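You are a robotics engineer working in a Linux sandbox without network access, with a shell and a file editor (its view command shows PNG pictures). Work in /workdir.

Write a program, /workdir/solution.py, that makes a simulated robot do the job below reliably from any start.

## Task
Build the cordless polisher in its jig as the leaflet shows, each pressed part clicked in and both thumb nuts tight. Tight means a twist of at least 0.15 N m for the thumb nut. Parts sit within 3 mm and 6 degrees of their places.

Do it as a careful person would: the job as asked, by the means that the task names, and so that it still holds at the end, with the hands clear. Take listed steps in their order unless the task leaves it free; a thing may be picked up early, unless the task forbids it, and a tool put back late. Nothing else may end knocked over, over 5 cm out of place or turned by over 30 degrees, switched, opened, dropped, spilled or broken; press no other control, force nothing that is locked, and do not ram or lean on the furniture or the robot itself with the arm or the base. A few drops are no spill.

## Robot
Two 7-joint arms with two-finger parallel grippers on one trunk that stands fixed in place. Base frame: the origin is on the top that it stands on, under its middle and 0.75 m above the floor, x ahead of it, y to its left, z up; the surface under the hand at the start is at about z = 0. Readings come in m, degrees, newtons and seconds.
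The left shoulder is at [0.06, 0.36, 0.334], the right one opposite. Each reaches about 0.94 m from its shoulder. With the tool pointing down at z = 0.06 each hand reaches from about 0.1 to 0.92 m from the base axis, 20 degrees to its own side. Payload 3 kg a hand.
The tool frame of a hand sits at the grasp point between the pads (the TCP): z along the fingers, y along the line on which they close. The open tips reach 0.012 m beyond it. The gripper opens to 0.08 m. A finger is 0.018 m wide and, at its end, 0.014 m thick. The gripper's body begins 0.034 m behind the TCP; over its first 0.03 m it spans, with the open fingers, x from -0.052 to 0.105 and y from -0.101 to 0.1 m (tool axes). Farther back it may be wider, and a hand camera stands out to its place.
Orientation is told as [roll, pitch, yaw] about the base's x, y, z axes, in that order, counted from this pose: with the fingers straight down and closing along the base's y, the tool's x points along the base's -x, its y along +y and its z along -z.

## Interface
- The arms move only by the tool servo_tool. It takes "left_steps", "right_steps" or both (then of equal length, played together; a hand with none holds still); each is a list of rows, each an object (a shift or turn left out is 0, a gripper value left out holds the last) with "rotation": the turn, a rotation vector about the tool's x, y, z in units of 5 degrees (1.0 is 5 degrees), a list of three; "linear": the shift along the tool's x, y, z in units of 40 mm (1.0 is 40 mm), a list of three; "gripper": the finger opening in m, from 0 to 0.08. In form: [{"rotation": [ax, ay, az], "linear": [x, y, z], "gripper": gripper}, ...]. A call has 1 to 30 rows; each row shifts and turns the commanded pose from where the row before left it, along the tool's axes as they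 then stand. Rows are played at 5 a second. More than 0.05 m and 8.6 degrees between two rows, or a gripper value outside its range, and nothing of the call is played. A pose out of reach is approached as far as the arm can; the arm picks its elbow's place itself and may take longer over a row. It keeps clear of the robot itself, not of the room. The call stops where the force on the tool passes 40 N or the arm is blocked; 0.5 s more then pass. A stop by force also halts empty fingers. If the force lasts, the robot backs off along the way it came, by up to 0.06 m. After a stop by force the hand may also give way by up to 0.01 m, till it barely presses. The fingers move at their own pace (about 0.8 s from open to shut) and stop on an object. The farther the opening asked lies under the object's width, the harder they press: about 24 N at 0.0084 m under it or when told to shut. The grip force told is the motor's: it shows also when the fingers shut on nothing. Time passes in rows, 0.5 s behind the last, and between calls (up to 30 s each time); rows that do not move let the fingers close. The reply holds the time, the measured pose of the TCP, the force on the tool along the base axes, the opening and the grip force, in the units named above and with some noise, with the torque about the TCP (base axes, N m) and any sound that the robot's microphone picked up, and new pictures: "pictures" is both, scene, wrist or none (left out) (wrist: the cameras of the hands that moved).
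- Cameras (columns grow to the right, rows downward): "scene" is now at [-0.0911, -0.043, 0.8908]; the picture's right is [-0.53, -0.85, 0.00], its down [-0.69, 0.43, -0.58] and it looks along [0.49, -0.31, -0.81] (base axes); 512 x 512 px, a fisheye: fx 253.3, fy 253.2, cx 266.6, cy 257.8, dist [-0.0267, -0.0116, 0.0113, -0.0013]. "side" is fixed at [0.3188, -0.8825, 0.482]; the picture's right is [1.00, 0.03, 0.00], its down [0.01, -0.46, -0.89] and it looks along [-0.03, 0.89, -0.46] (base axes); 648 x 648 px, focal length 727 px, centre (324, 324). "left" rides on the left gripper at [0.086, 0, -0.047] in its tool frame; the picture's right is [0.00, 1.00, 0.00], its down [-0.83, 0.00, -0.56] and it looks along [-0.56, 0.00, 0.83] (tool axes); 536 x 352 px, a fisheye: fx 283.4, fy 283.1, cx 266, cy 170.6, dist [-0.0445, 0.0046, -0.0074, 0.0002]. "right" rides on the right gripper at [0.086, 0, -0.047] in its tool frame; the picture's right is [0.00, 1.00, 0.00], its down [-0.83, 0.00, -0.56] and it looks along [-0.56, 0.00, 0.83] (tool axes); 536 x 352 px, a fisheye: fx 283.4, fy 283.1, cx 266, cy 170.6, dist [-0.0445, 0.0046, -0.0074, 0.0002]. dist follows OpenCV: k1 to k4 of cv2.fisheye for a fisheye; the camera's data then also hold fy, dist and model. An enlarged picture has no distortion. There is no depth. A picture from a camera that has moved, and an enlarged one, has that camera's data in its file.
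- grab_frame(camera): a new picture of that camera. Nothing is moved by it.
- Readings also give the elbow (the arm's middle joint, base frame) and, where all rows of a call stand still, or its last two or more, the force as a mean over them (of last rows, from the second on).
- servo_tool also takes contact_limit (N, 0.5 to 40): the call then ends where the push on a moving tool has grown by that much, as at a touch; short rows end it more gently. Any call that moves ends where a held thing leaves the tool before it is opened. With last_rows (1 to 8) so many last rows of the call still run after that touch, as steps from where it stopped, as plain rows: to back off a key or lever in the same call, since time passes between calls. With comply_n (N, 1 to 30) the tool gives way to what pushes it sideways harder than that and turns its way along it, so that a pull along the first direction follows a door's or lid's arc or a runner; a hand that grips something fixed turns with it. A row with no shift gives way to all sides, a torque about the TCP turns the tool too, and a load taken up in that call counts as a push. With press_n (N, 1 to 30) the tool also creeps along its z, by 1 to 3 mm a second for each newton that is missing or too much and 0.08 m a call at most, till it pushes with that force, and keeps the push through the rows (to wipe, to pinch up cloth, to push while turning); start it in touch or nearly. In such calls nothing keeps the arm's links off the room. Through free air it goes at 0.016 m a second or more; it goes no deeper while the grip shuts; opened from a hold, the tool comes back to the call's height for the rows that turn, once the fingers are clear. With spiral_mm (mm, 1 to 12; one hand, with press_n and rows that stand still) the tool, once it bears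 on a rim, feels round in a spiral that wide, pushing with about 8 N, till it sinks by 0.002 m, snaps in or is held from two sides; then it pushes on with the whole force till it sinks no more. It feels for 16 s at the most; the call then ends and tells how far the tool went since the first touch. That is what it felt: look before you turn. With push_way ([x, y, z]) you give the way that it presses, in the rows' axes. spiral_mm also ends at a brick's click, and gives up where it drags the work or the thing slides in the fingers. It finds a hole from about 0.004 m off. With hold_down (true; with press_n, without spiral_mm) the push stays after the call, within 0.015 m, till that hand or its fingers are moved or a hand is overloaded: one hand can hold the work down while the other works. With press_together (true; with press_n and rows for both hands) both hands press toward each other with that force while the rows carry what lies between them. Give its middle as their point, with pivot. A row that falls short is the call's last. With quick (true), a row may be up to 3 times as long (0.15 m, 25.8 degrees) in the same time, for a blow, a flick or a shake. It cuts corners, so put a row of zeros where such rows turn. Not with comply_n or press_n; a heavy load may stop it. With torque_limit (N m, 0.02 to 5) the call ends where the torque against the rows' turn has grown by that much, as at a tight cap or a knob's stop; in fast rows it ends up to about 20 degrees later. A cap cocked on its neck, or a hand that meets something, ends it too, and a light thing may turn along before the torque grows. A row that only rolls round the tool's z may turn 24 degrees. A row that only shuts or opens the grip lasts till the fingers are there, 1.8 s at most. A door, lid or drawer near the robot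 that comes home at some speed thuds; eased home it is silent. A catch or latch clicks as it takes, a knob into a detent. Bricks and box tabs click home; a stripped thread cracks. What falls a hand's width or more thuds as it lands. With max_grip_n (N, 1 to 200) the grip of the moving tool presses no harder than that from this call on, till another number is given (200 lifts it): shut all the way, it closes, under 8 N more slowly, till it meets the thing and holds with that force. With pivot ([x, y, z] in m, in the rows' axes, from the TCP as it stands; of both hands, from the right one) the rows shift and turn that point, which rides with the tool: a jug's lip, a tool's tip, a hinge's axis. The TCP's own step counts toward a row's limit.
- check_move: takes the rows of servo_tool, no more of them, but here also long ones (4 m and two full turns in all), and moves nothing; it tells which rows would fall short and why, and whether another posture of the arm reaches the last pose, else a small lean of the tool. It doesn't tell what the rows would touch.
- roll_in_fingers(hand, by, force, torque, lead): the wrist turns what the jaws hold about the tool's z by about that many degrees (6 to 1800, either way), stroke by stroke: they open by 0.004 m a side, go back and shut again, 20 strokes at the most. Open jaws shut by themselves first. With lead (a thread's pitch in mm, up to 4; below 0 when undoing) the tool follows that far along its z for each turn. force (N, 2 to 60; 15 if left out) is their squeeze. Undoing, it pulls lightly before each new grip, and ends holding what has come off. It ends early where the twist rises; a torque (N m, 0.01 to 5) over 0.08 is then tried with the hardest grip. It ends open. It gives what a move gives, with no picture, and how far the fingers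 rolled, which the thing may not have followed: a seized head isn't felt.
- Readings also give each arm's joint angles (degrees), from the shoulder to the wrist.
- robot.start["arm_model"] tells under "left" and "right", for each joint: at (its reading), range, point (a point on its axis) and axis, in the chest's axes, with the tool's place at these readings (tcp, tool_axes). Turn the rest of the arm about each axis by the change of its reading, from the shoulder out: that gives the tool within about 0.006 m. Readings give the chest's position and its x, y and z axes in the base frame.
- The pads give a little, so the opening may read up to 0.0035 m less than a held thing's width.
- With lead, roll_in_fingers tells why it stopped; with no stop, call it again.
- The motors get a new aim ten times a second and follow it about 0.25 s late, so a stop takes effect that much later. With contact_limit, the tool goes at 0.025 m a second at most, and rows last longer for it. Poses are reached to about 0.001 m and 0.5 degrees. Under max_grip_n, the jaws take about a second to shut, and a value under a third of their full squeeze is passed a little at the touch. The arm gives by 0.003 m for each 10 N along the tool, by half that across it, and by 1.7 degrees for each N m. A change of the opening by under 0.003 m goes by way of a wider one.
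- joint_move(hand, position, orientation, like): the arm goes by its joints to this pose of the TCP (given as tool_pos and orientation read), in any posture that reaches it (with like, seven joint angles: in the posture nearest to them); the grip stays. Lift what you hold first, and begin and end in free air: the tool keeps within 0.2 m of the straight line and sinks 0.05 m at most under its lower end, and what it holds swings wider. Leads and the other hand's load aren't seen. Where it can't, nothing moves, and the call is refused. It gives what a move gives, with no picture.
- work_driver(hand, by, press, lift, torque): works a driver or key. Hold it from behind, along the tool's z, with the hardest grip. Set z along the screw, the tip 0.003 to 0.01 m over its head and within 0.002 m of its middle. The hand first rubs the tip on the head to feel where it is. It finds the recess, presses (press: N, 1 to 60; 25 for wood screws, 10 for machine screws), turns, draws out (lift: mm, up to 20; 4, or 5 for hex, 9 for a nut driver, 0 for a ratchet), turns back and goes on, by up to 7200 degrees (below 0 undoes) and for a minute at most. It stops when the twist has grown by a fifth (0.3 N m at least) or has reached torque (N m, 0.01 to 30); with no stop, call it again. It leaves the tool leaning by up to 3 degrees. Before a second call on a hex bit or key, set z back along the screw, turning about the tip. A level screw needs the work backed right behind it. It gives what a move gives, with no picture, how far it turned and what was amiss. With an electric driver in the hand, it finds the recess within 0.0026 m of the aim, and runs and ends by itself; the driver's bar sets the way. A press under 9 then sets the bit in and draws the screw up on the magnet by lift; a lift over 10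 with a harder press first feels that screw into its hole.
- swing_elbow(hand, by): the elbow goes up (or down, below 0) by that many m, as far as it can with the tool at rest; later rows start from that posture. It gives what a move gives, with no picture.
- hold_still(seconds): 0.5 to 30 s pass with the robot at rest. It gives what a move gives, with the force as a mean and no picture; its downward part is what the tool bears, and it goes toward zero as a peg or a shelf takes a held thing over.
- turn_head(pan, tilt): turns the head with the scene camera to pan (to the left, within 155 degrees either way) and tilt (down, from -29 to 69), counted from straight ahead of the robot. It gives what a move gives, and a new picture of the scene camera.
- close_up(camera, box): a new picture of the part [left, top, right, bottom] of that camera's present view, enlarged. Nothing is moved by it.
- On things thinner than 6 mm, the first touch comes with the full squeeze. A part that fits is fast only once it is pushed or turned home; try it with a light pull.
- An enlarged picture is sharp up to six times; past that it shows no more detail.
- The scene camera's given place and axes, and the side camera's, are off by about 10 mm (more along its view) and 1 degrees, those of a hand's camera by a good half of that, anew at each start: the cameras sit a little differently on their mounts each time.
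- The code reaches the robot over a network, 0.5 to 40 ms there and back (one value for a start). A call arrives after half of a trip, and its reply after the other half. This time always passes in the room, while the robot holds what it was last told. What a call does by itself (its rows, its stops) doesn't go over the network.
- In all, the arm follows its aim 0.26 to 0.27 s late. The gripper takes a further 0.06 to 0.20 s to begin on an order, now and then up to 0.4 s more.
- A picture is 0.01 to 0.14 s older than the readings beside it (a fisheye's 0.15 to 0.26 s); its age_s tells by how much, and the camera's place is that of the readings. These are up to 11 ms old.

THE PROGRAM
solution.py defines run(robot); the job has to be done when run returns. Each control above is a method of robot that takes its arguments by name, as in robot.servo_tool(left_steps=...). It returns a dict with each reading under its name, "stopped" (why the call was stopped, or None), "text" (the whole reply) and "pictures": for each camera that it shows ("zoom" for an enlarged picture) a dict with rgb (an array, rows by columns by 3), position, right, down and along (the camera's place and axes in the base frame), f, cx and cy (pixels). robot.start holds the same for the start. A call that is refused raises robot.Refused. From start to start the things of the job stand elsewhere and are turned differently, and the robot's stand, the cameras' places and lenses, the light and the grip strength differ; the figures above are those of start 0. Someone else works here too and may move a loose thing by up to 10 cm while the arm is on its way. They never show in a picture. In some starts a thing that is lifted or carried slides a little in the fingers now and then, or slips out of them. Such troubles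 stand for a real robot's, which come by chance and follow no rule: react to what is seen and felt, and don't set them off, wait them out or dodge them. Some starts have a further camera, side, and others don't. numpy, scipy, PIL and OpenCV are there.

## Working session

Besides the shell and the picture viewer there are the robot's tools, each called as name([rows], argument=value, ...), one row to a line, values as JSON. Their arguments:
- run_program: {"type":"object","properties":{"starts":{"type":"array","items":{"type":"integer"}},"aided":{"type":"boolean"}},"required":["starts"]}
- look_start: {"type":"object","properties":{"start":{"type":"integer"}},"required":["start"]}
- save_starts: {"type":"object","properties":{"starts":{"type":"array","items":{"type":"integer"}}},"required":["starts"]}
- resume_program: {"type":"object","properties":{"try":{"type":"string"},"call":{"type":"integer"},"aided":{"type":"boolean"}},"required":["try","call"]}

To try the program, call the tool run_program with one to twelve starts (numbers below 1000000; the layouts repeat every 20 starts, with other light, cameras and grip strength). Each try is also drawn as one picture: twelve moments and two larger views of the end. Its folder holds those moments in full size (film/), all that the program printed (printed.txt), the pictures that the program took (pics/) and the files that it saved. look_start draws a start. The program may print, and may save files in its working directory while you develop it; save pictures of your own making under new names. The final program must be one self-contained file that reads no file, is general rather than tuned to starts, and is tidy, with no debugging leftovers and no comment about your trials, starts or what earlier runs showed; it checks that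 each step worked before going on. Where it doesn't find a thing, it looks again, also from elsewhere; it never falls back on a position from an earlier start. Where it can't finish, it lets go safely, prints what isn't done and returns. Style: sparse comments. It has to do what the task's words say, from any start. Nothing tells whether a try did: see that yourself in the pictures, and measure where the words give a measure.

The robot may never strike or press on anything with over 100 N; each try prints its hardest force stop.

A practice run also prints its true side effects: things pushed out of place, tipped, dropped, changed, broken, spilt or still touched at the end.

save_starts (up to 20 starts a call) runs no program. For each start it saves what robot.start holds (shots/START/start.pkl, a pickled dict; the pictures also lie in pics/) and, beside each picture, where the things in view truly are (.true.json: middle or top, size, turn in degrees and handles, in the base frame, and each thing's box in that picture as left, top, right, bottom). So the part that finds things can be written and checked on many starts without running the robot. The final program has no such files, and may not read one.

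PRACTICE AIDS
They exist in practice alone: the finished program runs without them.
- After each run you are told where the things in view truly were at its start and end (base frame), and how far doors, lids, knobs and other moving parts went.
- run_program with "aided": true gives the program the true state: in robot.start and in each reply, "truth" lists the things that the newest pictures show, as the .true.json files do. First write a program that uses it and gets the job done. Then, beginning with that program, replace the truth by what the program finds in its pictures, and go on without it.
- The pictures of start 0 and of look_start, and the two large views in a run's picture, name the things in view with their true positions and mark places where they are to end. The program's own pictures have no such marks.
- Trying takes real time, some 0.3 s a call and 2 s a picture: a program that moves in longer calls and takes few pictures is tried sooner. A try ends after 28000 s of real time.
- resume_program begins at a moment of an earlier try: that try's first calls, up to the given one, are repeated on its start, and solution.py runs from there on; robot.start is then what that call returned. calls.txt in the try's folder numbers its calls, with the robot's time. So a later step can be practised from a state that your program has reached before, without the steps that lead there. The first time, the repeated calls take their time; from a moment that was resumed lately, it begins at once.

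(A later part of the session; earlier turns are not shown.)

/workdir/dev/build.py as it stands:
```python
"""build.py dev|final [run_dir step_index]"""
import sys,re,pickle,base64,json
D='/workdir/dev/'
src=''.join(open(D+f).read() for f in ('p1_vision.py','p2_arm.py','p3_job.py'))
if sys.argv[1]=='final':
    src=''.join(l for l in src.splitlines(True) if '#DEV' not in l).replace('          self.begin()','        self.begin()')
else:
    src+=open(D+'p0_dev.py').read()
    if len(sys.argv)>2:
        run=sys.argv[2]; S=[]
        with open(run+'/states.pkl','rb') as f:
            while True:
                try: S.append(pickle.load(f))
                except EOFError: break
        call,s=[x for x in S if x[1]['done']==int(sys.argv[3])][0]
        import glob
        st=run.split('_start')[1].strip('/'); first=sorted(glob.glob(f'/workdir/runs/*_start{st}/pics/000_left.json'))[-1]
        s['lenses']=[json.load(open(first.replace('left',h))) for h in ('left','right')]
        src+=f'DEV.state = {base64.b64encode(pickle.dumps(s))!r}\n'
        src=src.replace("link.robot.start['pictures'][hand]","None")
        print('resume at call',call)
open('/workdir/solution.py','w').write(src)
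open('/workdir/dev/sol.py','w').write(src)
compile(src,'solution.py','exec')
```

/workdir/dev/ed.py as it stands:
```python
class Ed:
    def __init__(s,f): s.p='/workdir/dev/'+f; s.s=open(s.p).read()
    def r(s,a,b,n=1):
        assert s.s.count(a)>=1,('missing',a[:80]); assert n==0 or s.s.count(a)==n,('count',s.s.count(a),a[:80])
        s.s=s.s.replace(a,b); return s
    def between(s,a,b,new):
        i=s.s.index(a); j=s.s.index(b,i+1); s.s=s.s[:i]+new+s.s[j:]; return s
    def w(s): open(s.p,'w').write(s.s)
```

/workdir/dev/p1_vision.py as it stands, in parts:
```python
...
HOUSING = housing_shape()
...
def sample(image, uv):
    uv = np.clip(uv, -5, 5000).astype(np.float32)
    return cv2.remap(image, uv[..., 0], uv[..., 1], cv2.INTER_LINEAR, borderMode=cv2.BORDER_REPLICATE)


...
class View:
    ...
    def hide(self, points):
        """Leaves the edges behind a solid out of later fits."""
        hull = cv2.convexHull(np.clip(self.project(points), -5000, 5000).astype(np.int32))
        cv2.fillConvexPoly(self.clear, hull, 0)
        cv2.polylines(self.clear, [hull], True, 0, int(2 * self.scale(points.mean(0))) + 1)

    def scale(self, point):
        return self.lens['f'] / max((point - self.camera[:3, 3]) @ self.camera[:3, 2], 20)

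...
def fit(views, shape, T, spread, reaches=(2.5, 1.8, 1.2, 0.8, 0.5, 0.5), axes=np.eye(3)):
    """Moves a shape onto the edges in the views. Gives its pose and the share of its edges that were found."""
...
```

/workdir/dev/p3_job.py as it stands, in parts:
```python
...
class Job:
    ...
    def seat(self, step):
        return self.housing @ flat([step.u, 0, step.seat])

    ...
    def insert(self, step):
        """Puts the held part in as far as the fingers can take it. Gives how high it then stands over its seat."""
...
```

View /tmp/a.png

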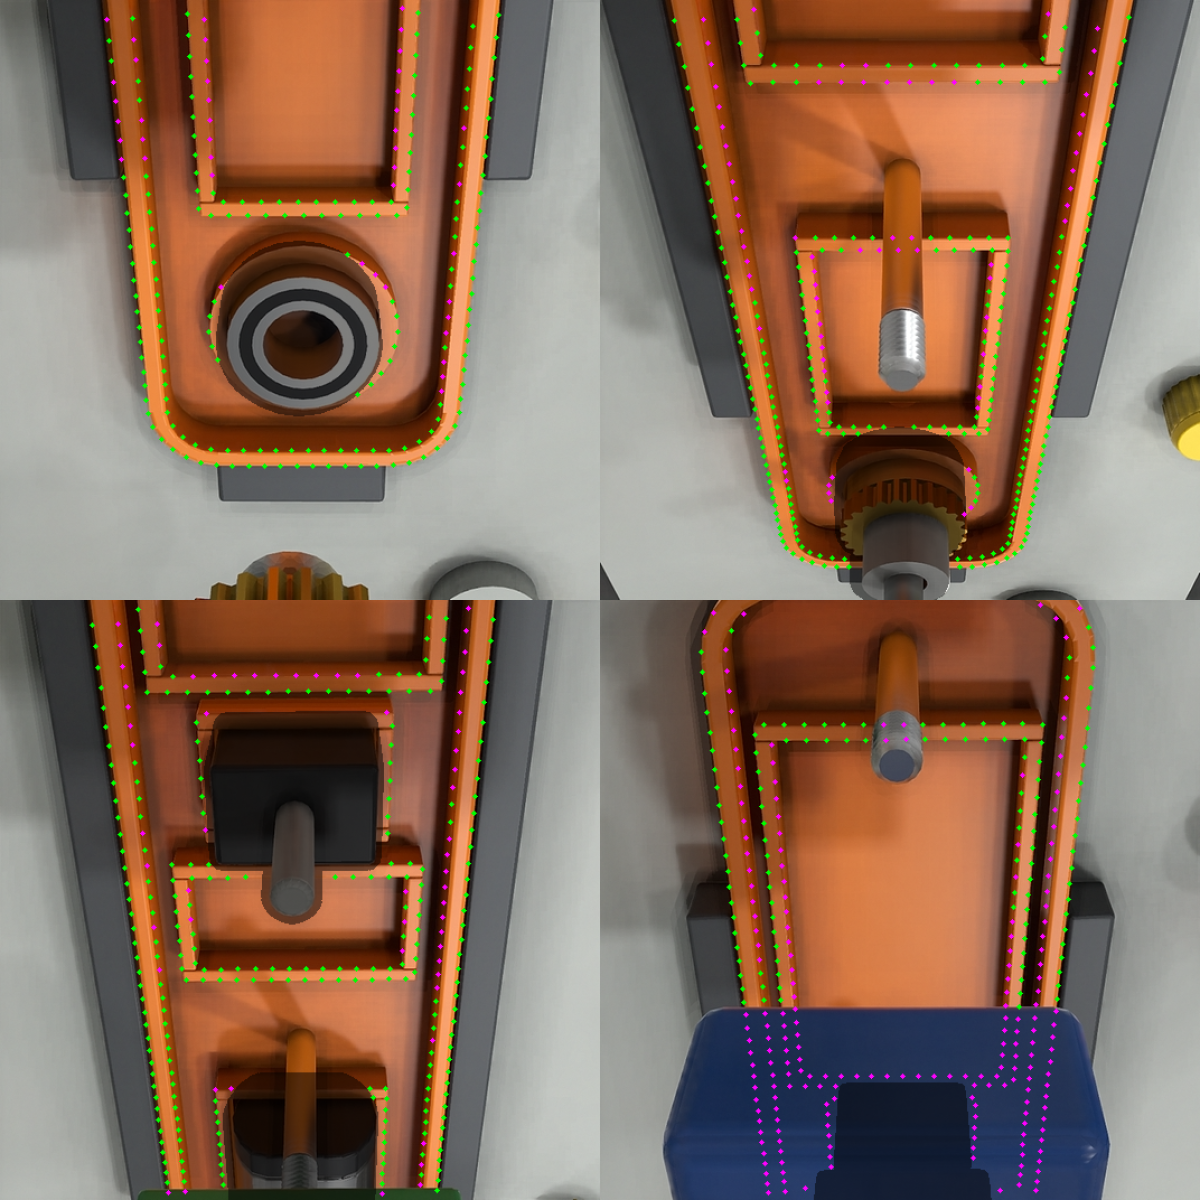

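```bash
cd /workdir; cat > /tmp/e.py <<'E'
import sys; sys.path.insert(0,'/workdir/dev')
from ed import Ed
e=Ed('p1_vision.py')
e.between("    def hide(self","    def scale(self",'')
e.r("        self.clear = np.ones(self.image.shape[:2], np.float32)\n","")
e.r(" & (sample(view.clear, uv[None])[0] > 0.5)","")
e.w()
e=Ed('p3_job.py')
e.between("            for T, kind in [(self.seat(done)","            T, support = fit([view], HOUSING",'')
e.r("            if support > 0.4:\n                self.housing = T","            if support > 0.22:\n                self.housing = T")
e.w()
E
python /tmp/e.py && python dev/build.py dev; python - <<'E'
import ast,builtins,sys
src=open('/workdir/solution.py').read(); t=ast.parse(src)
defined=set(dir(builtins))
for n in ast.walk(t):
    if isinstance(n,(ast.FunctionDef,ast.ClassDef)): defined.add(n.name)
    elif isinstance(n,ast.Name) and isinstance(n.ctx,ast.Store): defined.add(n.id)
    elif isinstance(n,ast.arg): defined.add(n.arg)
    elif isinstance(n,ast.alias): defined.add(n.asname or n.name)
    elif isinstance(n,ast.ExceptHandler) and n.name: defined.add(n.name)
print({n.id for n in ast.walk(t) if isinstance(n,ast.Name)}-defined)
attrs={n.attr for n in ast.walk(t) if isinstance(n,ast.Attribute) and isinstance(n.ctx,ast.Store)}|defined
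print({n.attr for n in ast.walk(t) if isinstance(n,ast.Attribute) and (isinstance(n.value,ast.Name) and n.value.id in('self','arm','step','view') or isinstance(n.value,ast.Attribute) and n.value.attr in('arm','link'))}-attrs)
E
```

```text
set()
set()
```

run_program(starts=[5,6,7,8,9,10,11,12], aided=true)

```text
start 5: the program ran to its end; ended at 916 s after 726 calls; force stops 0; side effects: none; picture: runs/022_start5/film.png
truly, at the start (base frame, m): ball bearing middle [0.307, 0.155, 0.012], turned -90.0 degrees; spindle bush middle [0.227, 0.215, 0.012], turned -90.0 degrees; motor middle [0.227, 0.285, 0.017], turned -90.0 degrees; battery pack middle [0.302, 0.355, 0.016], turned -90.0 degrees; top shell middle [0.316, -0.327, 0.018], turned -90.0 degrees; balance ring middle [0.227, 0.355, 0.012], turned -90.0 degrees; geared spindle middle [0.232, 0.155, 0.035], turned -90.0 degrees; speed control middle [0.307, 0.215, 0.028], turned -90.0 degrees; switch middle [0.307, 0.27, 0.028], turned -90.0 degrees; thumb nut middle [0.227, -0.21, 0.012], turned -90.0 degrees; thumb nut middle [0.227, -0.265, 0.012], turned -90.0 degrees; speed wheel middle [0.209, 0.06, 0.012], turned -90.0 degrees; power button middle [0.209, -0.12, 0.012], turned -90.0 degrees; backing plate middle [0.23, -0.345, 0.02], turned -90.0 degrees; polishing pad middle [0.23, -0.43, 0.017], turned -90.0 degrees; red helmet right vent slider middle [0.643, 0.419, 0.207], slid to -0.0 (shut 0.0, open 0.009)
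truly, at the end (base frame, m): ball bearing middle [0.284, 0.107, 0.024], turned 1.0 degrees; spindle bush middle [0.227, 0.215, 0.012], turned -90.0 degrees; motor middle [0.227, 0.285, 0.017], turned -90.0 degrees; battery pack middle [0.302, 0.355, 0.016], turned -90.0 degrees; top shell middle [0.316, -0.327, 0.018], turned -90.0 degrees; balance ring middle [0.227, 0.355, 0.012], turned -90.0 degrees; geared spindle middle [0.232, 0.155, 0.035], turned -90.0 degrees; speed control middle [0.307, 0.215, 0.028], turned -90.0 degrees; switch middle [0.307, 0.27, 0.028], turned -90.0 degrees; thumb nut middle [0.227, -0.21, 0.012], turned -90.0 degrees; thumb nut middle [0.227, -0.265, 0.012], turned -90.0 degrees; speed wheel middle [0.209, 0.06, 0.012], turned -90.0 degrees; power button middle [0.209, -0.12, 0.012], turned -90.0 degrees; backing plate middle [0.23, -0.345, 0.02], turned -90.0 degrees; polishing pad middle [0.23, -0.43, 0.017], turned -90.0 degrees
truly, parts that move: red helmet right vent slider slides from 0 (shut) to 9 (open) mm: -0 at the start, -0 to -0 on the way, -0 at the end; white helmet right vent slider slides from 0 (shut) to 9 (open) mm: -0 at the start, -0 to -0 on the way, -0 at the end
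ball bearing: stopped in row 17 (right hand): the held thing left the tool; the commanded pose is now the measured one
ball bearing: no way was found to take the ball bearing
ball bearing: no way was found to take the ball bearing
ball bearing: joint_move was refused: it found no way there; nothing moved
Stopped: joint_move was refused: it found no way there; nothing moved
Not done: ball bearing, geared spindle, spindle bush, motor, switch, speed control, battery pack, top shell, first thumb nut, second thumb nut, power button, speed wheel, balance ring, backing plate, polishing pad

start 6: the program ran to its end; ended at 372 s after 271 calls; force stops 0; side effects: none; picture: runs/022_start6/film.png
truly, at the start (base frame, m): ball bearing middle [0.307, 0.155, 0.012], turned -90.0 degrees; spindle bush middle [0.227, 0.215, 0.012], turned -90.0 degrees; motor middle [0.227, 0.285, 0.017], turned -90.0 degrees; battery pack middle [0.302, 0.355, 0.016], turned -90.0 degrees; top shell middle [0.316, -0.327, 0.018], turned -90.0 degrees; balance ring middle [0.227, 0.355, 0.012], turned -90.0 degrees; geared spindle middle [0.232, 0.155, 0.035], turned -90.0 degrees; speed control middle [0.307, 0.215, 0.028], turned -90.0 degrees; switch middle [0.307, 0.27, 0.028], turned -90.0 degrees; thumb nut middle [0.227, -0.21, 0.012], turned -90.0 degrees; thumb nut middle [0.227, -0.265, 0.012], turned -90.0 degrees; speed wheel middle [0.209, 0.06, 0.012], turned -90.0 degrees; power button middle [0.209, -0.12, 0.012], turned -90.0 degrees; backing plate middle [0.23, -0.345, 0.02], turned -90.0 degrees; polishing pad middle [0.23, -0.43, 0.017], turned -90.0 degrees; white helmet right vent slider middle [0.702, -0.182, 0.246], slid to -0.0 (shut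 0.0, open 0.009)
truly, at the end (base frame, m): ball bearing middle [0.271, 0.081, 0.016], turned 47.0 degrees; spindle bush middle [0.253, 0.066, 0.02], turned -43.0 degrees; motor middle [0.227, 0.285, 0.017], turned -90.0 degrees; battery pack middle [0.302, 0.355, 0.016], turned -90.0 degrees; top shell middle [0.316, -0.327, 0.018], turned -90.0 degrees; balance ring middle [0.227, 0.355, 0.012], turned -90.0 degrees; geared spindle middle [0.276, 0.085, 0.025], turned -178.0 degrees; speed control middle [0.307, 0.215, 0.028], turned -90.0 degrees; switch middle [0.307, 0.27, 0.028], turned -90.0 degrees; thumb nut middle [0.227, -0.21, 0.012], turned -90.0 degrees; thumb nut middle [0.227, -0.265, 0.012], turned -90.0 degrees; speed wheel middle [0.209, 0.06, 0.012], turned -90.0 degrees; power button middle [0.209, -0.12, 0.012], turned -90.0 degrees; backing plate middle [0.23, -0.345, 0.02], turned -90.0 degrees; polishing pad middle [0.23, -0.43, 0.017], turned -90.0 degrees; chin strap ring middle [0.451, 0.095, 0.005], turned -90.0 degrees
truly, parts that move: white helmet right vent slider slides from 0 (shut) to 9 (open) mm: -0 at the start, -0 to -0 on the way, -0 at the end; red helmet right vent slider slides from 0 (shut) to 9 (open) mm: -0 at the start, -0 to -0 on the way, -0 at the end
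spindle bush: stopped in row 3 (right hand): the held thing left the tool; the commanded pose is now the measured one
spindle bush: the spindle bush is not in its place
spindle bush: the spindle bush was not found
spindle bush: the spindle bush was not found
Stopped: the spindle bush was not found
Not done: spindle bush, motor, switch, speed control, battery pack, top shell, first thumb nut, second thumb nut, power button, speed wheel, balance ring, backing plate, polishing pad

start 7: the program ran to its end; ended at 483 s after 316 calls; force stops 0; side effects: none; picture: runs/022_start7/film.png
truly, at the start (base frame, m): ball bearing middle [0.307, 0.155, 0.012], turned -90.0 degrees; spindle bush middle [0.227, 0.215, 0.012], turned -90.0 degrees; motor middle [0.227, 0.285, 0.017], turned -90.0 degrees; battery pack middle [0.302, 0.355, 0.016], turned -90.0 degrees; top shell middle [0.316, -0.327, 0.018], turned -90.0 degrees; balance ring middle [0.227, 0.355, 0.012], turned -90.0 degrees; geared spindle middle [0.232, 0.155, 0.035], turned -90.0 degrees; speed control middle [0.307, 0.215, 0.028], turned -90.0 degrees; switch middle [0.307, 0.27, 0.028], turned -90.0 degrees; thumb nut middle [0.227, -0.21, 0.012], turned -90.0 degrees; thumb nut middle [0.227, -0.265, 0.012], turned -90.0 degrees; speed wheel middle [0.209, 0.06, 0.012], turned -90.0 degrees; power button middle [0.209, -0.12, 0.012], turned -90.0 degrees; backing plate middle [0.23, -0.345, 0.02], turned -90.0 degrees; polishing pad middle [0.23, -0.43, 0.017], turned -90.0 degrees; white helmet right vent slider middle [0.702, -0.182, 0.246], slid to -0.0 (shut 0.0, open 0.009)
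truly, at the end (base frame, m): ball bearing middle [0.273, 0.081, 0.016], turned 47.0 degrees; spindle bush middle [0.272, 0.081, 0.032], turned -170.0 degrees; motor middle [0.272, 0.042, 0.026], turned -87.0 degrees; battery pack middle [0.302, 0.355, 0.016], turned -90.0 degrees; top shell middle [0.316, -0.327, 0.018], turned -90.0 degrees; balance ring middle [0.227, 0.355, 0.012], turned -90.0 degrees; geared spindle middle [0.273, 0.082, 0.039], turned -120.0 degrees; speed control middle [0.307, 0.215, 0.028], turned -90.0 degrees; switch middle [0.307, 0.27, 0.028], turned -90.0 degrees; thumb nut middle [0.227, -0.21, 0.012], turned -90.0 degrees; thumb nut middle [0.227, -0.265, 0.012], turned -90.0 degrees; speed wheel middle [0.209, 0.06, 0.012], turned -90.0 degrees; power button middle [0.209, -0.12, 0.012], turned -90.0 degrees; backing plate middle [0.23, -0.345, 0.02], turned -90.0 degrees; polishing pad middle [0.23, -0.43, 0.017], turned -90.0 degrees; chin strap ring middle [0.451, 0.095, 0.005], turned -90.0 degrees
truly, parts that move: white helmet right vent slider slides from 0 (shut) to 9 (open) mm: -0 at the start, -0 to -0 on the way, -0 at the end; red helmet right vent slider slides from 0 (shut) to 9 (open) mm: -0 at the start, -0 to -0 on the way, -0 at the end
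motor: the motor is not in its place
motor: the motor was not found
motor: the motor was not found
motor: the motor was not found
Stopped: the motor was not found
Not done: motor, switch, speed control, battery pack, top shell, first thumb nut, second thumb nut, power button, speed wheel, balance ring, backing plate, polishing pad

start 8: the program ran to its end; ended at 830 s after 571 calls; force stops 0; side effects: none; picture: runs/022_start8/film.png
truly, at the start (base frame, m): ball bearing middle [0.307, 0.155, 0.012], turned -90.0 degrees; spindle bush middle [0.227, 0.215, 0.012], turned -90.0 degrees; motor middle [0.227, 0.285, 0.017], turned -90.0 degrees; battery pack middle [0.302, 0.355, 0.016], turned -90.0 degrees; top shell middle [0.316, -0.327, 0.018], turned -90.0 degrees; balance ring middle [0.227, 0.355, 0.012], turned -90.0 degrees; geared spindle middle [0.232, 0.155, 0.035], turned -90.0 degrees; speed control middle [0.307, 0.215, 0.028], turned -90.0 degrees; switch middle [0.307, 0.27, 0.028], turned -90.0 degrees; thumb nut middle [0.227, -0.21, 0.012], turned -90.0 degrees; thumb nut middle [0.227, -0.265, 0.012], turned -90.0 degrees; speed wheel middle [0.209, 0.06, 0.012], turned -90.0 degrees; power button middle [0.209, -0.12, 0.012], turned -90.0 degrees; backing plate middle [0.23, -0.345, 0.02], turned -90.0 degrees; polishing pad middle [0.23, -0.43, 0.017], turned -90.0 degrees; white helmet right vent slider middle [0.702, -0.182, 0.246], slid to -0.0 (shut 0.0, open 0.009)
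truly, at the end (base frame, m): ball bearing middle [0.273, 0.081, 0.016], turned 48.0 degrees; spindle bush middle [0.272, 0.081, 0.032], turned -157.0 degrees; motor middle [0.273, 0.038, 0.021], turned -90.0 degrees; battery pack middle [0.272, -0.107, 0.02], turned -90.0 degrees; top shell middle [0.273, -0.03, 0.031], turned -90.0 degrees; balance ring middle [0.227, 0.355, 0.012], turned -90.0 degrees; geared spindle middle [0.273, 0.08, 0.039], turned -120.0 degrees; speed control middle [0.272, -0.03, 0.032], turned -90.0 degrees; switch middle [0.272, -0.057, 0.032], turned -91.0 degrees; thumb nut middle [0.272, 0.001, 0.049], turned 52.0 degrees; thumb nut middle [0.272, -0.154, 0.049], turned 41.0 degrees; speed wheel middle [0.209, 0.06, 0.012], turned -90.0 degrees; power button middle [0.273, -0.074, 0.051], turned -1.0 degrees; backing plate middle [0.23, -0.345, 0.02], turned -90.0 degrees; polishing pad middle [0.23, -0.43, 0.017], turned -90.0 degrees; chin strap ring middle [0.451, 0.095, 0.005], turned -90.0 degrees
truly, parts that move: white helmet right vent slider slides from 0 (shut) to 9 (open) mm: -0 at the start, -0 to -0 on the way, -0 at the end; red helmet right vent slider slides from 0 (shut) to 9 (open) mm: -0 at the start, -0 to -0 on the way, -0 at the end
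switch: stopped in row 4 (right hand): the held thing left the tool; the commanded pose is now the measured one
power button: the power button is not in its place
power button: the power button was not found
power button: the power button was not found
power button: the power button was not found
Stopped: the power button was not found
Not done: power button, speed wheel, balance ring, backing plate, polishing pad

start 9: the program ran to its end; ended at 1024 s after 644 calls; force stops 0; side effects: none; picture: runs/022_start9/film.png
truly, at the start (base frame, m): ball bearing middle [0.307, 0.155, 0.012], turned -90.0 degrees; spindle bush middle [0.227, 0.215, 0.012], turned -90.0 degrees; motor middle [0.227, 0.285, 0.017], turned -90.0 degrees; battery pack middle [0.302, 0.355, 0.016], turned -90.0 degrees; top shell middle [0.316, -0.327, 0.018], turned -90.0 degrees; balance ring middle [0.227, 0.355, 0.012], turned -90.0 degrees; geared spindle middle [0.232, 0.155, 0.035], turned -90.0 degrees; speed control middle [0.307, 0.215, 0.028], turned -90.0 degrees; switch middle [0.307, 0.27, 0.028], turned -90.0 degrees; thumb nut middle [0.227, -0.21, 0.012], turned -90.0 degrees; thumb nut middle [0.227, -0.265, 0.012], turned -90.0 degrees; speed wheel middle [0.209, 0.06, 0.012], turned -90.0 degrees; power button middle [0.209, -0.12, 0.012], turned -90.0 degrees; backing plate middle [0.23, -0.345, 0.02], turned -90.0 degrees; polishing pad middle [0.23, -0.43, 0.017], turned -90.0 degrees; white helmet right vent slider middle [0.702, -0.182, 0.246], slid to -0.0 (shut 0.0, open 0.009)
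truly, at the end (base frame, m): ball bearing middle [0.273, 0.08, 0.016], turned 47.0 degrees; spindle bush middle [0.273, 0.081, 0.032], turned -157.0 degrees; motor middle [0.273, 0.038, 0.021], turned -90.0 degrees; battery pack middle [0.302, 0.355, 0.016], turned -90.0 degrees; top shell middle [0.316, -0.327, 0.018], turned -90.0 degrees; balance ring middle [0.227, 0.355, 0.012], turned -90.0 degrees; geared spindle middle [0.273, 0.08, 0.039], turned -121.0 degrees; speed control middle [0.307, 0.215, 0.028], turned -90.0 degrees; switch middle [0.307, 0.27, 0.028], turned -90.0 degrees; thumb nut middle [0.227, -0.21, 0.012], turned -90.0 degrees; thumb nut middle [0.227, -0.265, 0.012], turned -90.0 degrees; speed wheel middle [0.209, 0.06, 0.012], turned -90.0 degrees; power button middle [0.209, -0.12, 0.012], turned -90.0 degrees; backing plate middle [0.23, -0.345, 0.02], turned -90.0 degrees; polishing pad middle [0.23, -0.43, 0.017], turned -90.0 degrees; polisher housing middle [0.272, -0.03, 0.03], turned -90.0 degrees
truly, parts that move: white helmet right vent slider slides from 0 (shut) to 9 (open) mm: -0 at the start, -0 to -0 on the way, -0 at the end; red helmet right vent slider slides from 0 (shut) to 9 (open) mm: -0 at the start, -0 to -0 on the way, -0 at the end
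motor: the motor is not in its place
motor: no way was found to take the motor
motor: joint_move was refused: it found no way there; nothing moved
motor: no way was found to take the motor
Stopped: no way was found to take the motor
Not done: motor, switch, speed control, battery pack, top shell, first thumb nut, second thumb nut, power button, speed wheel, balance ring, backing plate, polishing pad

start 10: the program ran to its end; ended at 886 s after 647 calls; force stops 0; side effects: none; picture: runs/022_start10/film.png
truly, at the start (base frame, m): ball bearing middle [0.307, 0.155, 0.012], turned -90.0 degrees; spindle bush middle [0.227, 0.215, 0.012], turned -90.0 degrees; motor middle [0.227, 0.285, 0.017], turned -90.0 degrees; battery pack middle [0.302, 0.355, 0.016], turned -90.0 degrees; top shell middle [0.316, -0.327, 0.018], turned -90.0 degrees; balance ring middle [0.227, 0.355, 0.012], turned -90.0 degrees; geared spindle middle [0.232, 0.155, 0.035], turned -90.0 degrees; speed control middle [0.307, 0.215, 0.028], turned -90.0 degrees; switch middle [0.307, 0.27, 0.028], turned -90.0 degrees; thumb nut middle [0.227, -0.21, 0.012], turned -90.0 degrees; thumb nut middle [0.227, -0.265, 0.012], turned -90.0 degrees; speed wheel middle [0.209, 0.06, 0.012], turned -90.0 degrees; power button middle [0.209, -0.12, 0.012], turned -90.0 degrees; backing plate middle [0.23, -0.345, 0.02], turned -90.0 degrees; polishing pad middle [0.23, -0.43, 0.017], turned -90.0 degrees; red helmet right vent slider middle [0.643, 0.419, 0.207], slid to -0.0 (shut 0.0, open 0.009)
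truly, at the end (base frame, m): ball bearing middle [0.272, 0.08, 0.016], turned 33.0 degrees; spindle bush middle [0.272, 0.08, 0.032], turned -158.0 degrees; motor middle [0.272, 0.038, 0.021], turned -90.0 degrees; battery pack middle [0.272, -0.108, 0.02], turned -90.0 degrees; top shell middle [0.272, -0.029, 0.031], turned -91.0 degrees; balance ring middle [0.227, 0.355, 0.012], turned -90.0 degrees; geared spindle middle [0.273, 0.08, 0.039], turned -120.0 degrees; speed control middle [0.272, -0.03, 0.032], turned -90.0 degrees; switch middle [0.272, -0.057, 0.032], turned -90.0 degrees; thumb nut middle [0.272, 0.001, 0.049], turned 50.0 degrees; thumb nut middle [0.272, -0.154, 0.049], turned 39.0 degrees; speed wheel middle [0.209, 0.06, 0.012], turned -90.0 degrees; power button middle [0.209, -0.12, 0.012], turned -90.0 degrees; backing plate middle [0.23, -0.345, 0.02], turned -90.0 degrees; polishing pad middle [0.23, -0.43, 0.017], turned -90.0 degrees; polisher housing middle [0.272, -0.03, 0.03], turned -90.0 degrees
truly, parts that move: red helmet right vent slider slides from 0 (shut) to 9 (open) mm: -0 at the start, -0 to -0 on the way, -0 at the end; white helmet right vent slider slides from 0 (shut) to 9 (open) mm: -0 at the start, -0 to -0 on the way, -0 at the end
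top shell: stopped in row 5 (left hand): the held thing left the tool; the commanded pose is now the measured one
power button: no way was found to take the power button
power button: no way was found to take the power button
power button: no way was found to take the power button
power button: no way was found to take the power button
Stopped: no way was found to take the power button
Not done: power button, speed wheel, balance ring, backing plate, polishing pad

start 11: the program ran to its end; ended at 344 s after 203 calls; force stops 3, the hardest at 40 N; side effects: none; picture: runs/022_start11/film.png
truly, at the start (base frame, m): ball bearing middle [0.307, 0.155, 0.012], turned -90.0 degrees; spindle bush middle [0.227, 0.215, 0.012], turned -90.0 degrees; motor middle [0.227, 0.285, 0.017], turned -90.0 degrees; battery pack middle [0.302, 0.355, 0.016], turned -90.0 degrees; top shell middle [0.316, -0.327, 0.018], turned -90.0 degrees; balance ring middle [0.227, 0.355, 0.012], turned -90.0 degrees; geared spindle middle [0.232, 0.155, 0.035], turned -90.0 degrees; speed control middle [0.307, 0.215, 0.028], turned -90.0 degrees; switch middle [0.307, 0.27, 0.028], turned -90.0 degrees; thumb nut middle [0.227, -0.21, 0.012], turned -90.0 degrees; thumb nut middle [0.227, -0.265, 0.012], turned -90.0 degrees; speed wheel middle [0.209, 0.06, 0.012], turned -90.0 degrees; power button middle [0.209, -0.12, 0.012], turned -90.0 degrees; backing plate middle [0.23, -0.345, 0.02], turned -90.0 degrees; polishing pad middle [0.23, -0.43, 0.017], turned -90.0 degrees; red helmet right vent slider middle [0.643, 0.419, 0.207], slid to -0.0 (shut 0.0, open 0.009)
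truly, at the end (base frame, m): ball bearing middle [0.271, 0.081, 0.016], turned 37.0 degrees; spindle bush middle [0.275, 0.039, 0.018], turned 160.0 degrees; motor middle [0.227, 0.285, 0.017], turned -90.0 degrees; battery pack middle [0.302, 0.355, 0.016], turned -90.0 degrees; top shell middle [0.316, -0.327, 0.018], turned -90.0 degrees; balance ring middle [0.227, 0.355, 0.012], turned -90.0 degrees; geared spindle middle [0.267, 0.065, 0.026], turned 137.0 degrees; speed control middle [0.307, 0.215, 0.028], turned -90.0 degrees; switch middle [0.307, 0.27, 0.028], turned -90.0 degrees; thumb nut middle [0.227, -0.21, 0.012], turned -90.0 degrees; thumb nut middle [0.227, -0.265, 0.012], turned -90.0 degrees; speed wheel middle [0.209, 0.06, 0.012], turned -90.0 degrees; power button middle [0.209, -0.12, 0.012], turned -90.0 degrees; backing plate middle [0.23, -0.345, 0.02], turned -90.0 degrees; polishing pad middle [0.23, -0.43, 0.017], turned -90.0 degrees; chin strap ring middle [0.451, 0.095, 0.005], turned -90.0 degrees
truly, parts that move: red helmet right vent slider slides from 0 (shut) to 9 (open) mm: -0 at the start, -0 to -0 on the way, -0 at the end; white helmet visor turns from 0 (shut) to 75 (open) degrees: -0 at the start, -0 to -0 on the way, -0 at the end
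spindle bush: the spindle bush is not in its place
spindle bush: stopped in row 5 (right hand): the force on the tool passed its limit at 40 N (the readings are from after the stop); the commanded pose is now the measured one
spindle bush: stopped in row 3 (right hand): the force on the tool passed its limit at 40 N (the readings are from after the stop); the commanded pose is now the measured one
spindle bush: stopped in row 4 (right hand): the force on the tool passed its limit at 40 N (the readings are from after the stop); the commanded pose is now the measured one
Stopped: stopped in row 4 (right hand): the force on the tool passed its limit at 40 N (the readings are from after the stop); the commanded pose is now the measured one
Not done: spindle bush, motor, switch, speed control, battery pack, top shell, first thumb nut, second thumb nut, power button, speed wheel, balance ring, backing plate, polishing pad

start 12: the program ran to its end; ended at 427 s after 429 calls; force stops 0; side effects: none; picture: runs/022_start12/film.png
truly, at the start (base frame, m): ball bearing middle [0.307, 0.155, 0.012], turned -90.0 degrees; spindle bush middle [0.227, 0.215, 0.012], turned -90.0 degrees; motor middle [0.227, 0.285, 0.017], turned -90.0 degrees; battery pack middle [0.302, 0.355, 0.016], turned -90.0 degrees; top shell middle [0.316, -0.327, 0.018], turned -90.0 degrees; balance ring middle [0.227, 0.355, 0.012], turned -90.0 degrees; geared spindle middle [0.232, 0.155, 0.035], turned -90.0 degrees; speed control middle [0.307, 0.215, 0.028], turned -90.0 degrees; switch middle [0.307, 0.27, 0.028], turned -90.0 degrees; thumb nut middle [0.227, -0.21, 0.012], turned -90.0 degrees; thumb nut middle [0.227, -0.265, 0.012], turned -90.0 degrees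; speed wheel middle [0.209, 0.06, 0.012], turned -90.0 degrees; power button middle [0.209, -0.12, 0.012], turned -90.0 degrees; backing plate middle [0.23, -0.345, 0.02], turned -90.0 degrees; polishing pad middle [0.23, -0.43, 0.017], turned -90.0 degrees; white helmet right vent slider middle [0.702, -0.182, 0.246], slid to -0.0 (shut 0.0, open 0.009)
truly, at the end (base frame, m): ball bearing middle [0.272, 0.08, 0.016], turned -46.0 degrees; spindle bush middle [0.227, 0.215, 0.012], turned -90.0 degrees; motor middle [0.227, 0.285, 0.017], turned -90.0 degrees; battery pack middle [0.302, 0.355, 0.016], turned -90.0 degrees; top shell middle [0.316, -0.327, 0.018], turned -90.0 degrees; balance ring middle [0.227, 0.355, 0.012], turned -90.0 degrees; geared spindle middle [0.284, 0.115, 0.022], turned 153.0 degrees; speed control middle [0.307, 0.215, 0.028], turned -90.0 degrees; switch middle [0.307, 0.27, 0.028], turned -90.0 degrees; thumb nut middle [0.227, -0.21, 0.012], turned -90.0 degrees; thumb nut middle [0.227, -0.265, 0.012], turned -90.0 degrees; speed wheel middle [0.209, 0.06, 0.012], turned -90.0 degrees; power button middle [0.209, -0.12, 0.012], turned -90.0 degrees; backing plate middle [0.23, -0.345, 0.02], turned -90.0 degrees; polishing pad middle [0.23, -0.43, 0.017], turned -90.0 degrees; white helmet visor middle [0.546, -0.235, 0.1], turned to -0.0 degrees (shut 0.0, open 75.0)
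truly, parts that move: white helmet right vent slider slides from 0 (shut) to 9 (open) mm: -0 at the start, -0 to -0 on the way, -0 at the end; red helmet right vent slider slides from 0 (shut) to 9 (open) mm: -0 at the start, -0 to -0 on the way, -0 at the end; white helmet visor turns from 0 (shut) to 75 (open) degrees: -0 at the start, -0 to -0 on the way, -0 at the end
ball bearing: the ball bearing did not go in
geared spindle: the geared spindle is not in its place
geared spindle: no way was found to take the geared spindle
geared spindle: the geared spindle was not found
geared spindle: no way was found to take the geared spindle
Stopped: no way was found to take the geared spindle
Not done: geared spindle, spindle bush, motor, switch, speed control, battery pack, top shell, first thumb nut, second thumb nut, power button, speed wheel, balance ring, backing plate, polishing pad
```

```bash
cd /workdir; for s in 5 6; do echo "#### $s"; grep -v "cal view\|seen {\|settle" runs/022_start$s/log.txt | cut -c1-170 | head -$((s==5?32:62)); done
```

```text
#### 5
  29 CAL left [-2.89  2.49  6.93  0.38 -0.21 -0.14] [271.61 -30.08   6.2 ] 89.87 [0.85 0.78 0.8  0.89]
  38    floor True 6.00 [-0.7 -0.6  0.3]
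  40 CAL left [-2.88  2.25  7.11  0.34 -0.22 -0.14] [271.61 -30.07   6.  ] 89.87 [0.85 0.77 0.8  0.89]
 105 CAL right [ 3.42  6.65 -7.56  0.16  0.12  0.24] [271.54 -30.42   6.  ] 90.17 [0.88 0.77 0.58 0.92]
 129 == ball bearing call 54
 136    plan 45.0 0 40 margin 3 tried 1 room 11.1
 138    inspect [(0.99, '[306.8  155.07   6.  ] 0.00')] [0.99 0.1 ]
 140    second 0.98 [306.8  155.02   6.  ] 0.00 free z 5.3 TRUE-off [ 0.2  -0.02  0.45] yaw -90.0 tilt 0
 144    grip [-0.4   0.58 -1.7 ] gap 25.2 26.7
 144    hold 1 0.94 [-0.36  0.28 -0.4 ] [-0.37 -0.11 -0.08] TRUE-off [-0.31  0.52  0.45] yaw -90.0 tilt 1
 149    STOP servo_tool stopped in row 17 (right hand): the held thing left the tool; the commanded pose is now the measured one
 149 TROUBLE stopped in row 17 (right hand): the held thing left the tool; the commanded pose is now the measured one
 161    no grasp [279.51 110.04   6.  ] 0.00
 195    no grasp [284.   117.63   6.  ] 0.00
 230    no grasp [284.03 117.33   6.  ] 0.00
 266    no grasp [283.83 117.34   6.  ] 0.00
 303    no grasp [283.63 117.08   6.  ] 0.00
 338    no grasp [283.75 117.63   6.  ] 0.00
 375    no grasp [283.85 117.31   6.  ] 0.00
 410    no grasp [284.09 117.42   6.  ] 0.00
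 410 TROUBLE no way was found to take the ball bearing
 450    no grasp [284.15 117.38   6.  ] 0.00
 486    no grasp [284.2  117.31   6.  ] 0.00
 521    no grasp [284.09 117.66   6.  ] 0.00
 557    no grasp [284.46 117.37   6.  ] 0.00
 592    no grasp [284.04 117.42   6.  ] 0.00
 626    no grasp [284.26 117.2    6.  ] 0.00
 662    no grasp [284.18 118.22   6.  ] 0.00
 699    no grasp [284.12 117.29   6.  ] 0.00
 699 TROUBLE no way was found to take the ball bearing
 736    no grasp [283.83 117.48   6.  ] 0.00
 773    no grasp [284.02 117.35   6.  ] 0.00
#### 6
  29 CAL left [-7.73 -3.4   2.56  0.43 -0.27  0.22] [272.1  -30.12   4.46] 90.18 [0.94 0.7  0.9  0.95]
  38    floor True 6.20 [-1.2  0.6  0. ]
  41 CAL left [-7.65 -2.75  1.13  0.32 -0.29  0.19] [272.09 -30.13   6.2 ] 90.20 [0.94 0.79 0.64 0.94]
 104 CAL right [-4.28  3.48 -1.15 -0.26 -0.52 -0.3 ] [272.07 -30.12   6.2 ] 90.07 [0.9  0.79 0.87 0.96]
 128 == ball bearing call 54
 128    plan 45.0 0 40 margin 3 tried 1 room 10.8
 134    inspect [(0.98, '[307.27 154.64   6.2 ] 0.00')] [0.98 0.08]
 136    second 0.97 [307.26 154.74   6.2 ] 0.00 free z 6.6 TRUE-off [-0.26  0.26  0.25] yaw -90.0 tilt 0
 140    grip [ 0.74 -0.04  0.  ] gap 25.0 28.0
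 140    hold 1 0.97 [-0.06 -0.11  0.09] [ 0.22 -0.16  0.11] TRUE-off [ 0.42 -0.39  0.25] yaw -90.0 tilt 0
 146    hold 1 0.95 [-0.01 -0.03  0.01] [ 0.07 -0.    0.08] TRUE-off [-0.27 -0.27 -0.65] yaw 45.0 tilt 0
 146    housing 0.92 [272.35 -30.     6.2 ] 90.09
 152    entry -0.1 [-0.2  0.2 -1. ]
 160    SPIRAL -3.1 [-2.59 -0.2 ]
 160    seat 2.9 [-0.1 -0.5  0.9] [-2.59 -0.2 ]
 166    tamp bearing 8 0.0 [-0.1 -0.1  0.5]
 167 == geared spindle call 80
 171    plan 120.0 0 22 margin 3 tried 1 room 37.2
 173    inspect [(0.87, '[232.09 154.83   6.2 ] 0.00')] [0.87 0.43]
 175    second 0.86 [232.04 154.82   6.2 ] 0.00 free z 7.1 TRUE-off [-0.04  0.18 -0.2 ] yaw -90.0 tilt 0
 179    grip [-1.24  0.38  0.3 ] gap 7.4 27.9
 179    hold 1 0.81 [-0.3  -0.2   0.58] [ 0.66  2.79 -0.03] TRUE-off [-0.51 -0.45 -0.2 ] yaw -90.0 tilt 1
 182    hold 27 0.78 [ 7.81 -0.34  0.12] [ 0.85 19.2  -0.62] TRUE-off [ 0.24  0.58 -0.29] yaw -120.0 tilt 0
 182    SLID 7.8 19.2
 182    housing 0.78 [271.98 -29.73   6.2 ] 90.19
 187    entry -1.9 [-0.3 -0.8  0.8]
 201    SPIRAL -9.5 [1.84 7.15]
 202    seat 1.2 [0.2 0.4 0.6] [2.14 7.05]
 210    tamp spindle 8 0.9 [ 0.4 -0.8  1.6]
 211    tamp spindle 14 -0.1 [-0.3 -3.2 12.6]
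 212 == spindle bush call 107
 212    plan 150.0 0 32 margin 3 tried 1 room 7.2
 215    inspect [(0.95, '[227.03 214.88   6.2 ] 0.00')] [0.95 0.11]
 216    second 0.97 [227.09 214.97   6.2 ] 0.00 free z 6.2 TRUE-off [-0.09  0.03 -0.1 ] yaw -90.0 tilt 0
 220    grip [-0.59 -0.57 -1.5 ] gap 16.3 27.9
 220    hold 1 0.79 [-1.19  0.11  0.75] [-0.12 -0.38 -0.08] TRUE-off [ 0.33 -0.21 -0.11] yaw -96.0 tilt 1
 223    STOP servo_tool stopped in row 3 (right hand): the held thing left the tool; the commanded pose is now the measured one
 223 TROUBLE stopped in row 3 (right hand): the held thing left the tool; the commanded pose is now the measured one
 226    plan 45.0 0 32 margin 3 tried 1 room 14.1
 230    inspect [(0.5, '[223.88 218.77   0.  ] 0.00')] [0.15 0.03]
 232    plan 45.0 0 32 margin 3 tried 1 room 12.1
 235    inspect [(0.5, '[223.74 218.81   0.  ] 0.00')] [0.5  0.05]
 236    plan 45.0 0 32 margin 3 tried 1 room 11.7
 239    inspect [(0.5, '[223.64 218.94   0.  ] 0.00')] [0.5  0.09]
 241    plan 45.0 0 32 margin 3 tried 1 room 11.6
 243    inspect [(0.48, '[223.91 218.9    0.  ] 0.00')] [0.47 0.07]
 245    plan 120.0 0 32 margin 3 tried 1 room 6.2
 249    inspect [(0.99, '[221.67 215.85   6.2 ] 0.00')] [0.99 0.12]
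 251    second 0.99 [221.66 215.79   6.2 ] 0.00 free z 5.3 TRUE-off [-0.66  0.21 -0.1 ] yaw -97.0 tilt 0
 254    grip [ 0.34 -1.29  0.2 ] gap 16.8 28.0
 254    hold 1 0.94 [ 0.68 -0.15 -0.21] [-0.05  0.1  -0.03] TRUE-off [-0.34  0.44 -0.1 ] yaw -97.0 tilt 0
 258    hold 1 0.9 [-1.73  0.04  0.97] [ 0.13 -0.78  0.06] TRUE-off [-0.28 -0.09 -0.4 ] yaw -127.0 tilt 0
 258    SLID 2.0 0.8
 258    pin 0.2 [0.19 2.14] [271.8   82.41]
 264    entry -0.2 [1.4 0.5 0. ]
 268    SPIRAL -8.2 [ 1.55 -0.98]
 272    seat 3.8 [-0.6  0.9  1.8] [1.05 0.52]
 279    tamp bush 8 -7.6 [-0.9  0.5  0.2]
 280 TROUBLE the spindle bush is not in its place
 325 TROUBLE the spindle bush was not found
 370 TROUBLE the spindle bush was not found
```

```bash
cd /workdir; f(){ grep -v "cal view\|seen {\|settle\|CAL\|plan \|inspect\|floor" runs/022_start$1/log.txt | sed -n "$2" | cut -c1-150; }; echo 7; f 7 '/== motor/,$p' | head -16; echo 9; f 9 '/== motor/,$p' | head -16;  echo 11; f 11 '/== geared/,$p' | head -28; echo 12; f 12 '1,$p' | head -36
```

```text
7
 213 == motor call 128
 218    second 0.77 [226.5  280.61   6.2 ] 90.06 free z 6.3 TRUE-off [ 0.5  -0.61 -0.1 ] yaw -90.0 tilt 0
 223    grip [-0.72  0.19  0.79] gap 27.1 35.0
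 223    hold 1 0.82 [-0.32  0.55 -0.55] [ 0.15 -0.18 -0.02] TRUE-off [ 0.14 -0.58 -0.06] yaw -90.0 tilt 0
 227    hold 1 0.75 [-0.08  0.01  0.06] [ 0.01 -0.09 -0.03] TRUE-off [-0.08 -0.53 -0.09] yaw -90.0 tilt 0
 227    housing 0.74 [270.93 -29.59   6.2 ] 90.29
 230    entry -0.7 [ 0.1 -0.3 -0.7]
 242    *** heard: pop call 146
 242    SPIRAL -5.5 [2.48 6.  ]
 242    seat 1.5 [-0.9  0.8  1.9] [2.48 6.  ]
 248    tamp motor 8 4.9 [-0.6  0.4  0.2]
 250    tamp motor 14 5.0 [-1.4  1.4  1.1]
 252    tamp motor 22 4.9 [-1.2 -0.6  2.3]
 252 TROUBLE the motor is not in its place
 270    no grasp [274.24  38.31   6.2 ] 92.17
 340 TROUBLE the motor was not found
9
 231 == motor call 133
 235    second 0.77 [227.02 280.07   6.4 ] 90.02 free z 6.5 TRUE-off [-0.02 -0.07 -0.3 ] yaw -90.0 tilt 0
 240    grip [-0.62  0.43 -0.81] gap 27.2 29.4
 240    hold 1 0.77 [-0.3  -0.01 -0.2 ] [ 0.15 -0.13  0.03] TRUE-off [ 0.53 -0.06 -0.29] yaw -90.0 tilt 0
 245    hold 27 0.88 [3.83 0.13 2.86] [-0.34 13.17 -0.47] TRUE-off [-0.47 -0.51 -0.46] yaw -90.0 tilt 0
 245    SLID 4.8 13.2
 245    housing 0.73 [272.11 -29.96   6.4 ] 89.75
 253    entry -2.8 [ 0.2  0.4 -0.5]
 255    seat 2.9 [ 0.1  0.3 -1.1] [ 0.86 -0.73]
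 261    tamp motor 8 5.0 [-0.4 -0.7  0.6]
 263    tamp motor 14 5.0 [-0.5 -0.1  1. ]
 265    tamp motor 22 3.8 [-0.2  0.1 -0.5]
 266 TROUBLE the motor is not in its place
 283    no grasp [273.16  34.34   6.4 ] 89.38
 332    no grasp [272.85  34.17   6.4 ] 89.35
 381    no grasp [272.99  34.46   6.4 ] 89.58
11
 184 == geared spindle call 82
 188    second 0.71 [231.8  154.67   5.8 ] 0.00 free z 6.8 TRUE-off [0.2  0.33 0.2 ] yaw -90.0 tilt 0
 194    grip [-0.6  -0.87  0.5 ] gap 7.5 26.0
 194    hold 1 0.89 [-0.01 -0.3   0.47] [ 0.62  2.83 -0.04] TRUE-off [-0.13 -0.2   0.2 ] yaw -91.0 tilt 1
 198    hold 27 0.81 [12.86  0.4   2.38] [-0.68 21.48  0.55] TRUE-off [0.2  0.22 0.  ] yaw -121.0 tilt 1
 198    SLID 13.1 21.5
 198    housing 0.74 [271.52 -29.72   5.8 ] 90.08
 206    entry -3.8 [-0.7 -0.7 -0.9]
 208    seat 5.3 [ 0.2 -1.1  0.6] [-0.66  0.22]
 217    SPIRAL -1.2 [2.14 7.92]
 218    seat -1.2 [ 0.1 -0.9  2.4] [2.14 7.92]
 224    tamp spindle 8 0.3 [-0.5 -0.5  2. ]
 225 == spindle bush call 114
 230    second 0.97 [227.08 214.5    5.8 ] 0.00 free z 5.7 TRUE-off [-0.08  0.5   0.3 ] yaw -90.0 tilt 0
 235    grip [0.02 1.   0.3 ] gap 16.2 26.2
 235    hold 1 0.86 [-2.31  0.07  0.37] [ 0.06 -1.47  0.06] TRUE-off [-0.52  0.78  1.3 ] yaw -94.0 tilt 0
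 239    hold 1 0.83 [ 0.6   0.03 -0.39] [0.05 0.14 0.03] TRUE-off [0.45 1.11 0.8 ] yaw -154.0 tilt 1
 239    pin 0.16 [-0.32 -0.81] [271.04  79.46]
 244    entry -0.2 [-0.2  0.4  0.2]
 252    SPIRAL -26.3 [ 2.64 -0.56]
 254    seat 15.4 [ 0.3 -1.8  1.7] [ 2.94 -0.86]
 271    SPIRAL 10.1 [ 6.34 -7.66]
 274    seat 10.1 [-0.1 -0.8  2.3] [ 7.54 -7.96]
 286    SPIRAL 3.2 [ 10.64 -17.16]
 288    seat 3.3 [ 0.2 -0.5  2.1] [ 10.64 -17.06]
 294    tamp bush 8 6.4 [-1.2  0.2  0.4]
 296    tamp bush 14 6.3 [0.4 0.5 3.2]
 298    tamp bush 22 6.2 [-0.3  0.3  3.9]
12
 130 == ball bearing call 54
 138    second 0.9 [307.29 156.16   6.1 ] 0.00 free z 7.5 TRUE-off [-0.29 -1.16  0.35] yaw -90.0 tilt 0
 141    grip [-0.69 -0.96 -0.2 ] gap 24.7 28.9
 141    hold 1 0.77 [0.01 0.71 0.18] [-0.2   3.79 -0.02] TRUE-off [-0.41 -1.    0.35] yaw -90.0 tilt 0
 147    hold 27 0.97 [-0.08 -0.03 -0.94] [-0.13 -3.65  0.08] TRUE-off [ 1.42 -0.64 -0.36] yaw 45.0 tilt 0
 147    SLID 0.9 3.7
 147    housing 0.8 [271.1  -30.43   6.1 ] 90.10
 153    entry -1.6 [0.2 0.2 1.1]
 153 TROUBLE the ball bearing did not go in
 174    second 0.47 [305.63 155.6    6.1 ] -44.90 free z 7.9 TRUE-off [ 1.37 -0.6   0.35] yaw -90.0 tilt 0
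 178    grip [-0.83  1.2  -1.3 ] gap 25.0 28.8
 178    hold 1 0.76 [-0.62  0.67  0.57] [0.09 3.69 0.04] TRUE-off [ 0.16 -0.81  0.35] yaw -90.0 tilt 0
 182    hold 1 0.75 [-0.58  0.01  0.39] [ 0.03 -0.21 -0.01] TRUE-off [0.9  0.1  0.15] yaw -45.0 tilt 0
 182    housing 0.86 [271.05 -30.05   6.1 ] 90.14
 185    entry 0.2 [-0.2 -0.4  0.5]
 195    SPIRAL -2.2 [-0.95  0.28]
 195    seat 3.8 [ 1.2 -0.9  1.6] [-0.95  0.28]
 202    tamp bearing 8 -0.1 [-0.1  0.  -0.1]
 202 == geared spindle call 106
 207    second 0.56 [229.09 158.47   0.48] 0.00 free z 0.5 TRUE-off [ 2.91 -3.47  5.52] yaw -90.0 tilt 0
 211    grip [1.61 0.73 0.22] gap 7.2 28.9
 211    hold 27 0.67 [4.72 0.81 8.89] [ 0.05  2.38 -0.  ] TRUE-off [ 2.34 -3.37  5.52] yaw -91.0 tilt 0
 215    hold 27 0.64 [-0.96 -0.18  3.1 ] [ 0.19 -0.05 -0.02] TRUE-off [-0.1  -4.2   5.72] yaw -120.0 tilt 0
 215    SLID 3.3 0.2
 215    housing 0.74 [270.93 -28.69   6.1 ] 90.07
 223    entry -5.1 [ 0.3 -0.7 -0.2]
 225    seat 1.9 [-0.3 -0.1  0.8] [-0.13  0.26]
 232    tamp spindle 8 -5.7 [-0.9 -0.1 -1. ]
 233 TROUBLE the geared spindle is not in its place
 286 TROUBLE no way was found to take the geared spindle
 343 TROUBLE the geared spindle was not found
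 425 TROUBLE no way was found to take the geared spindle
```

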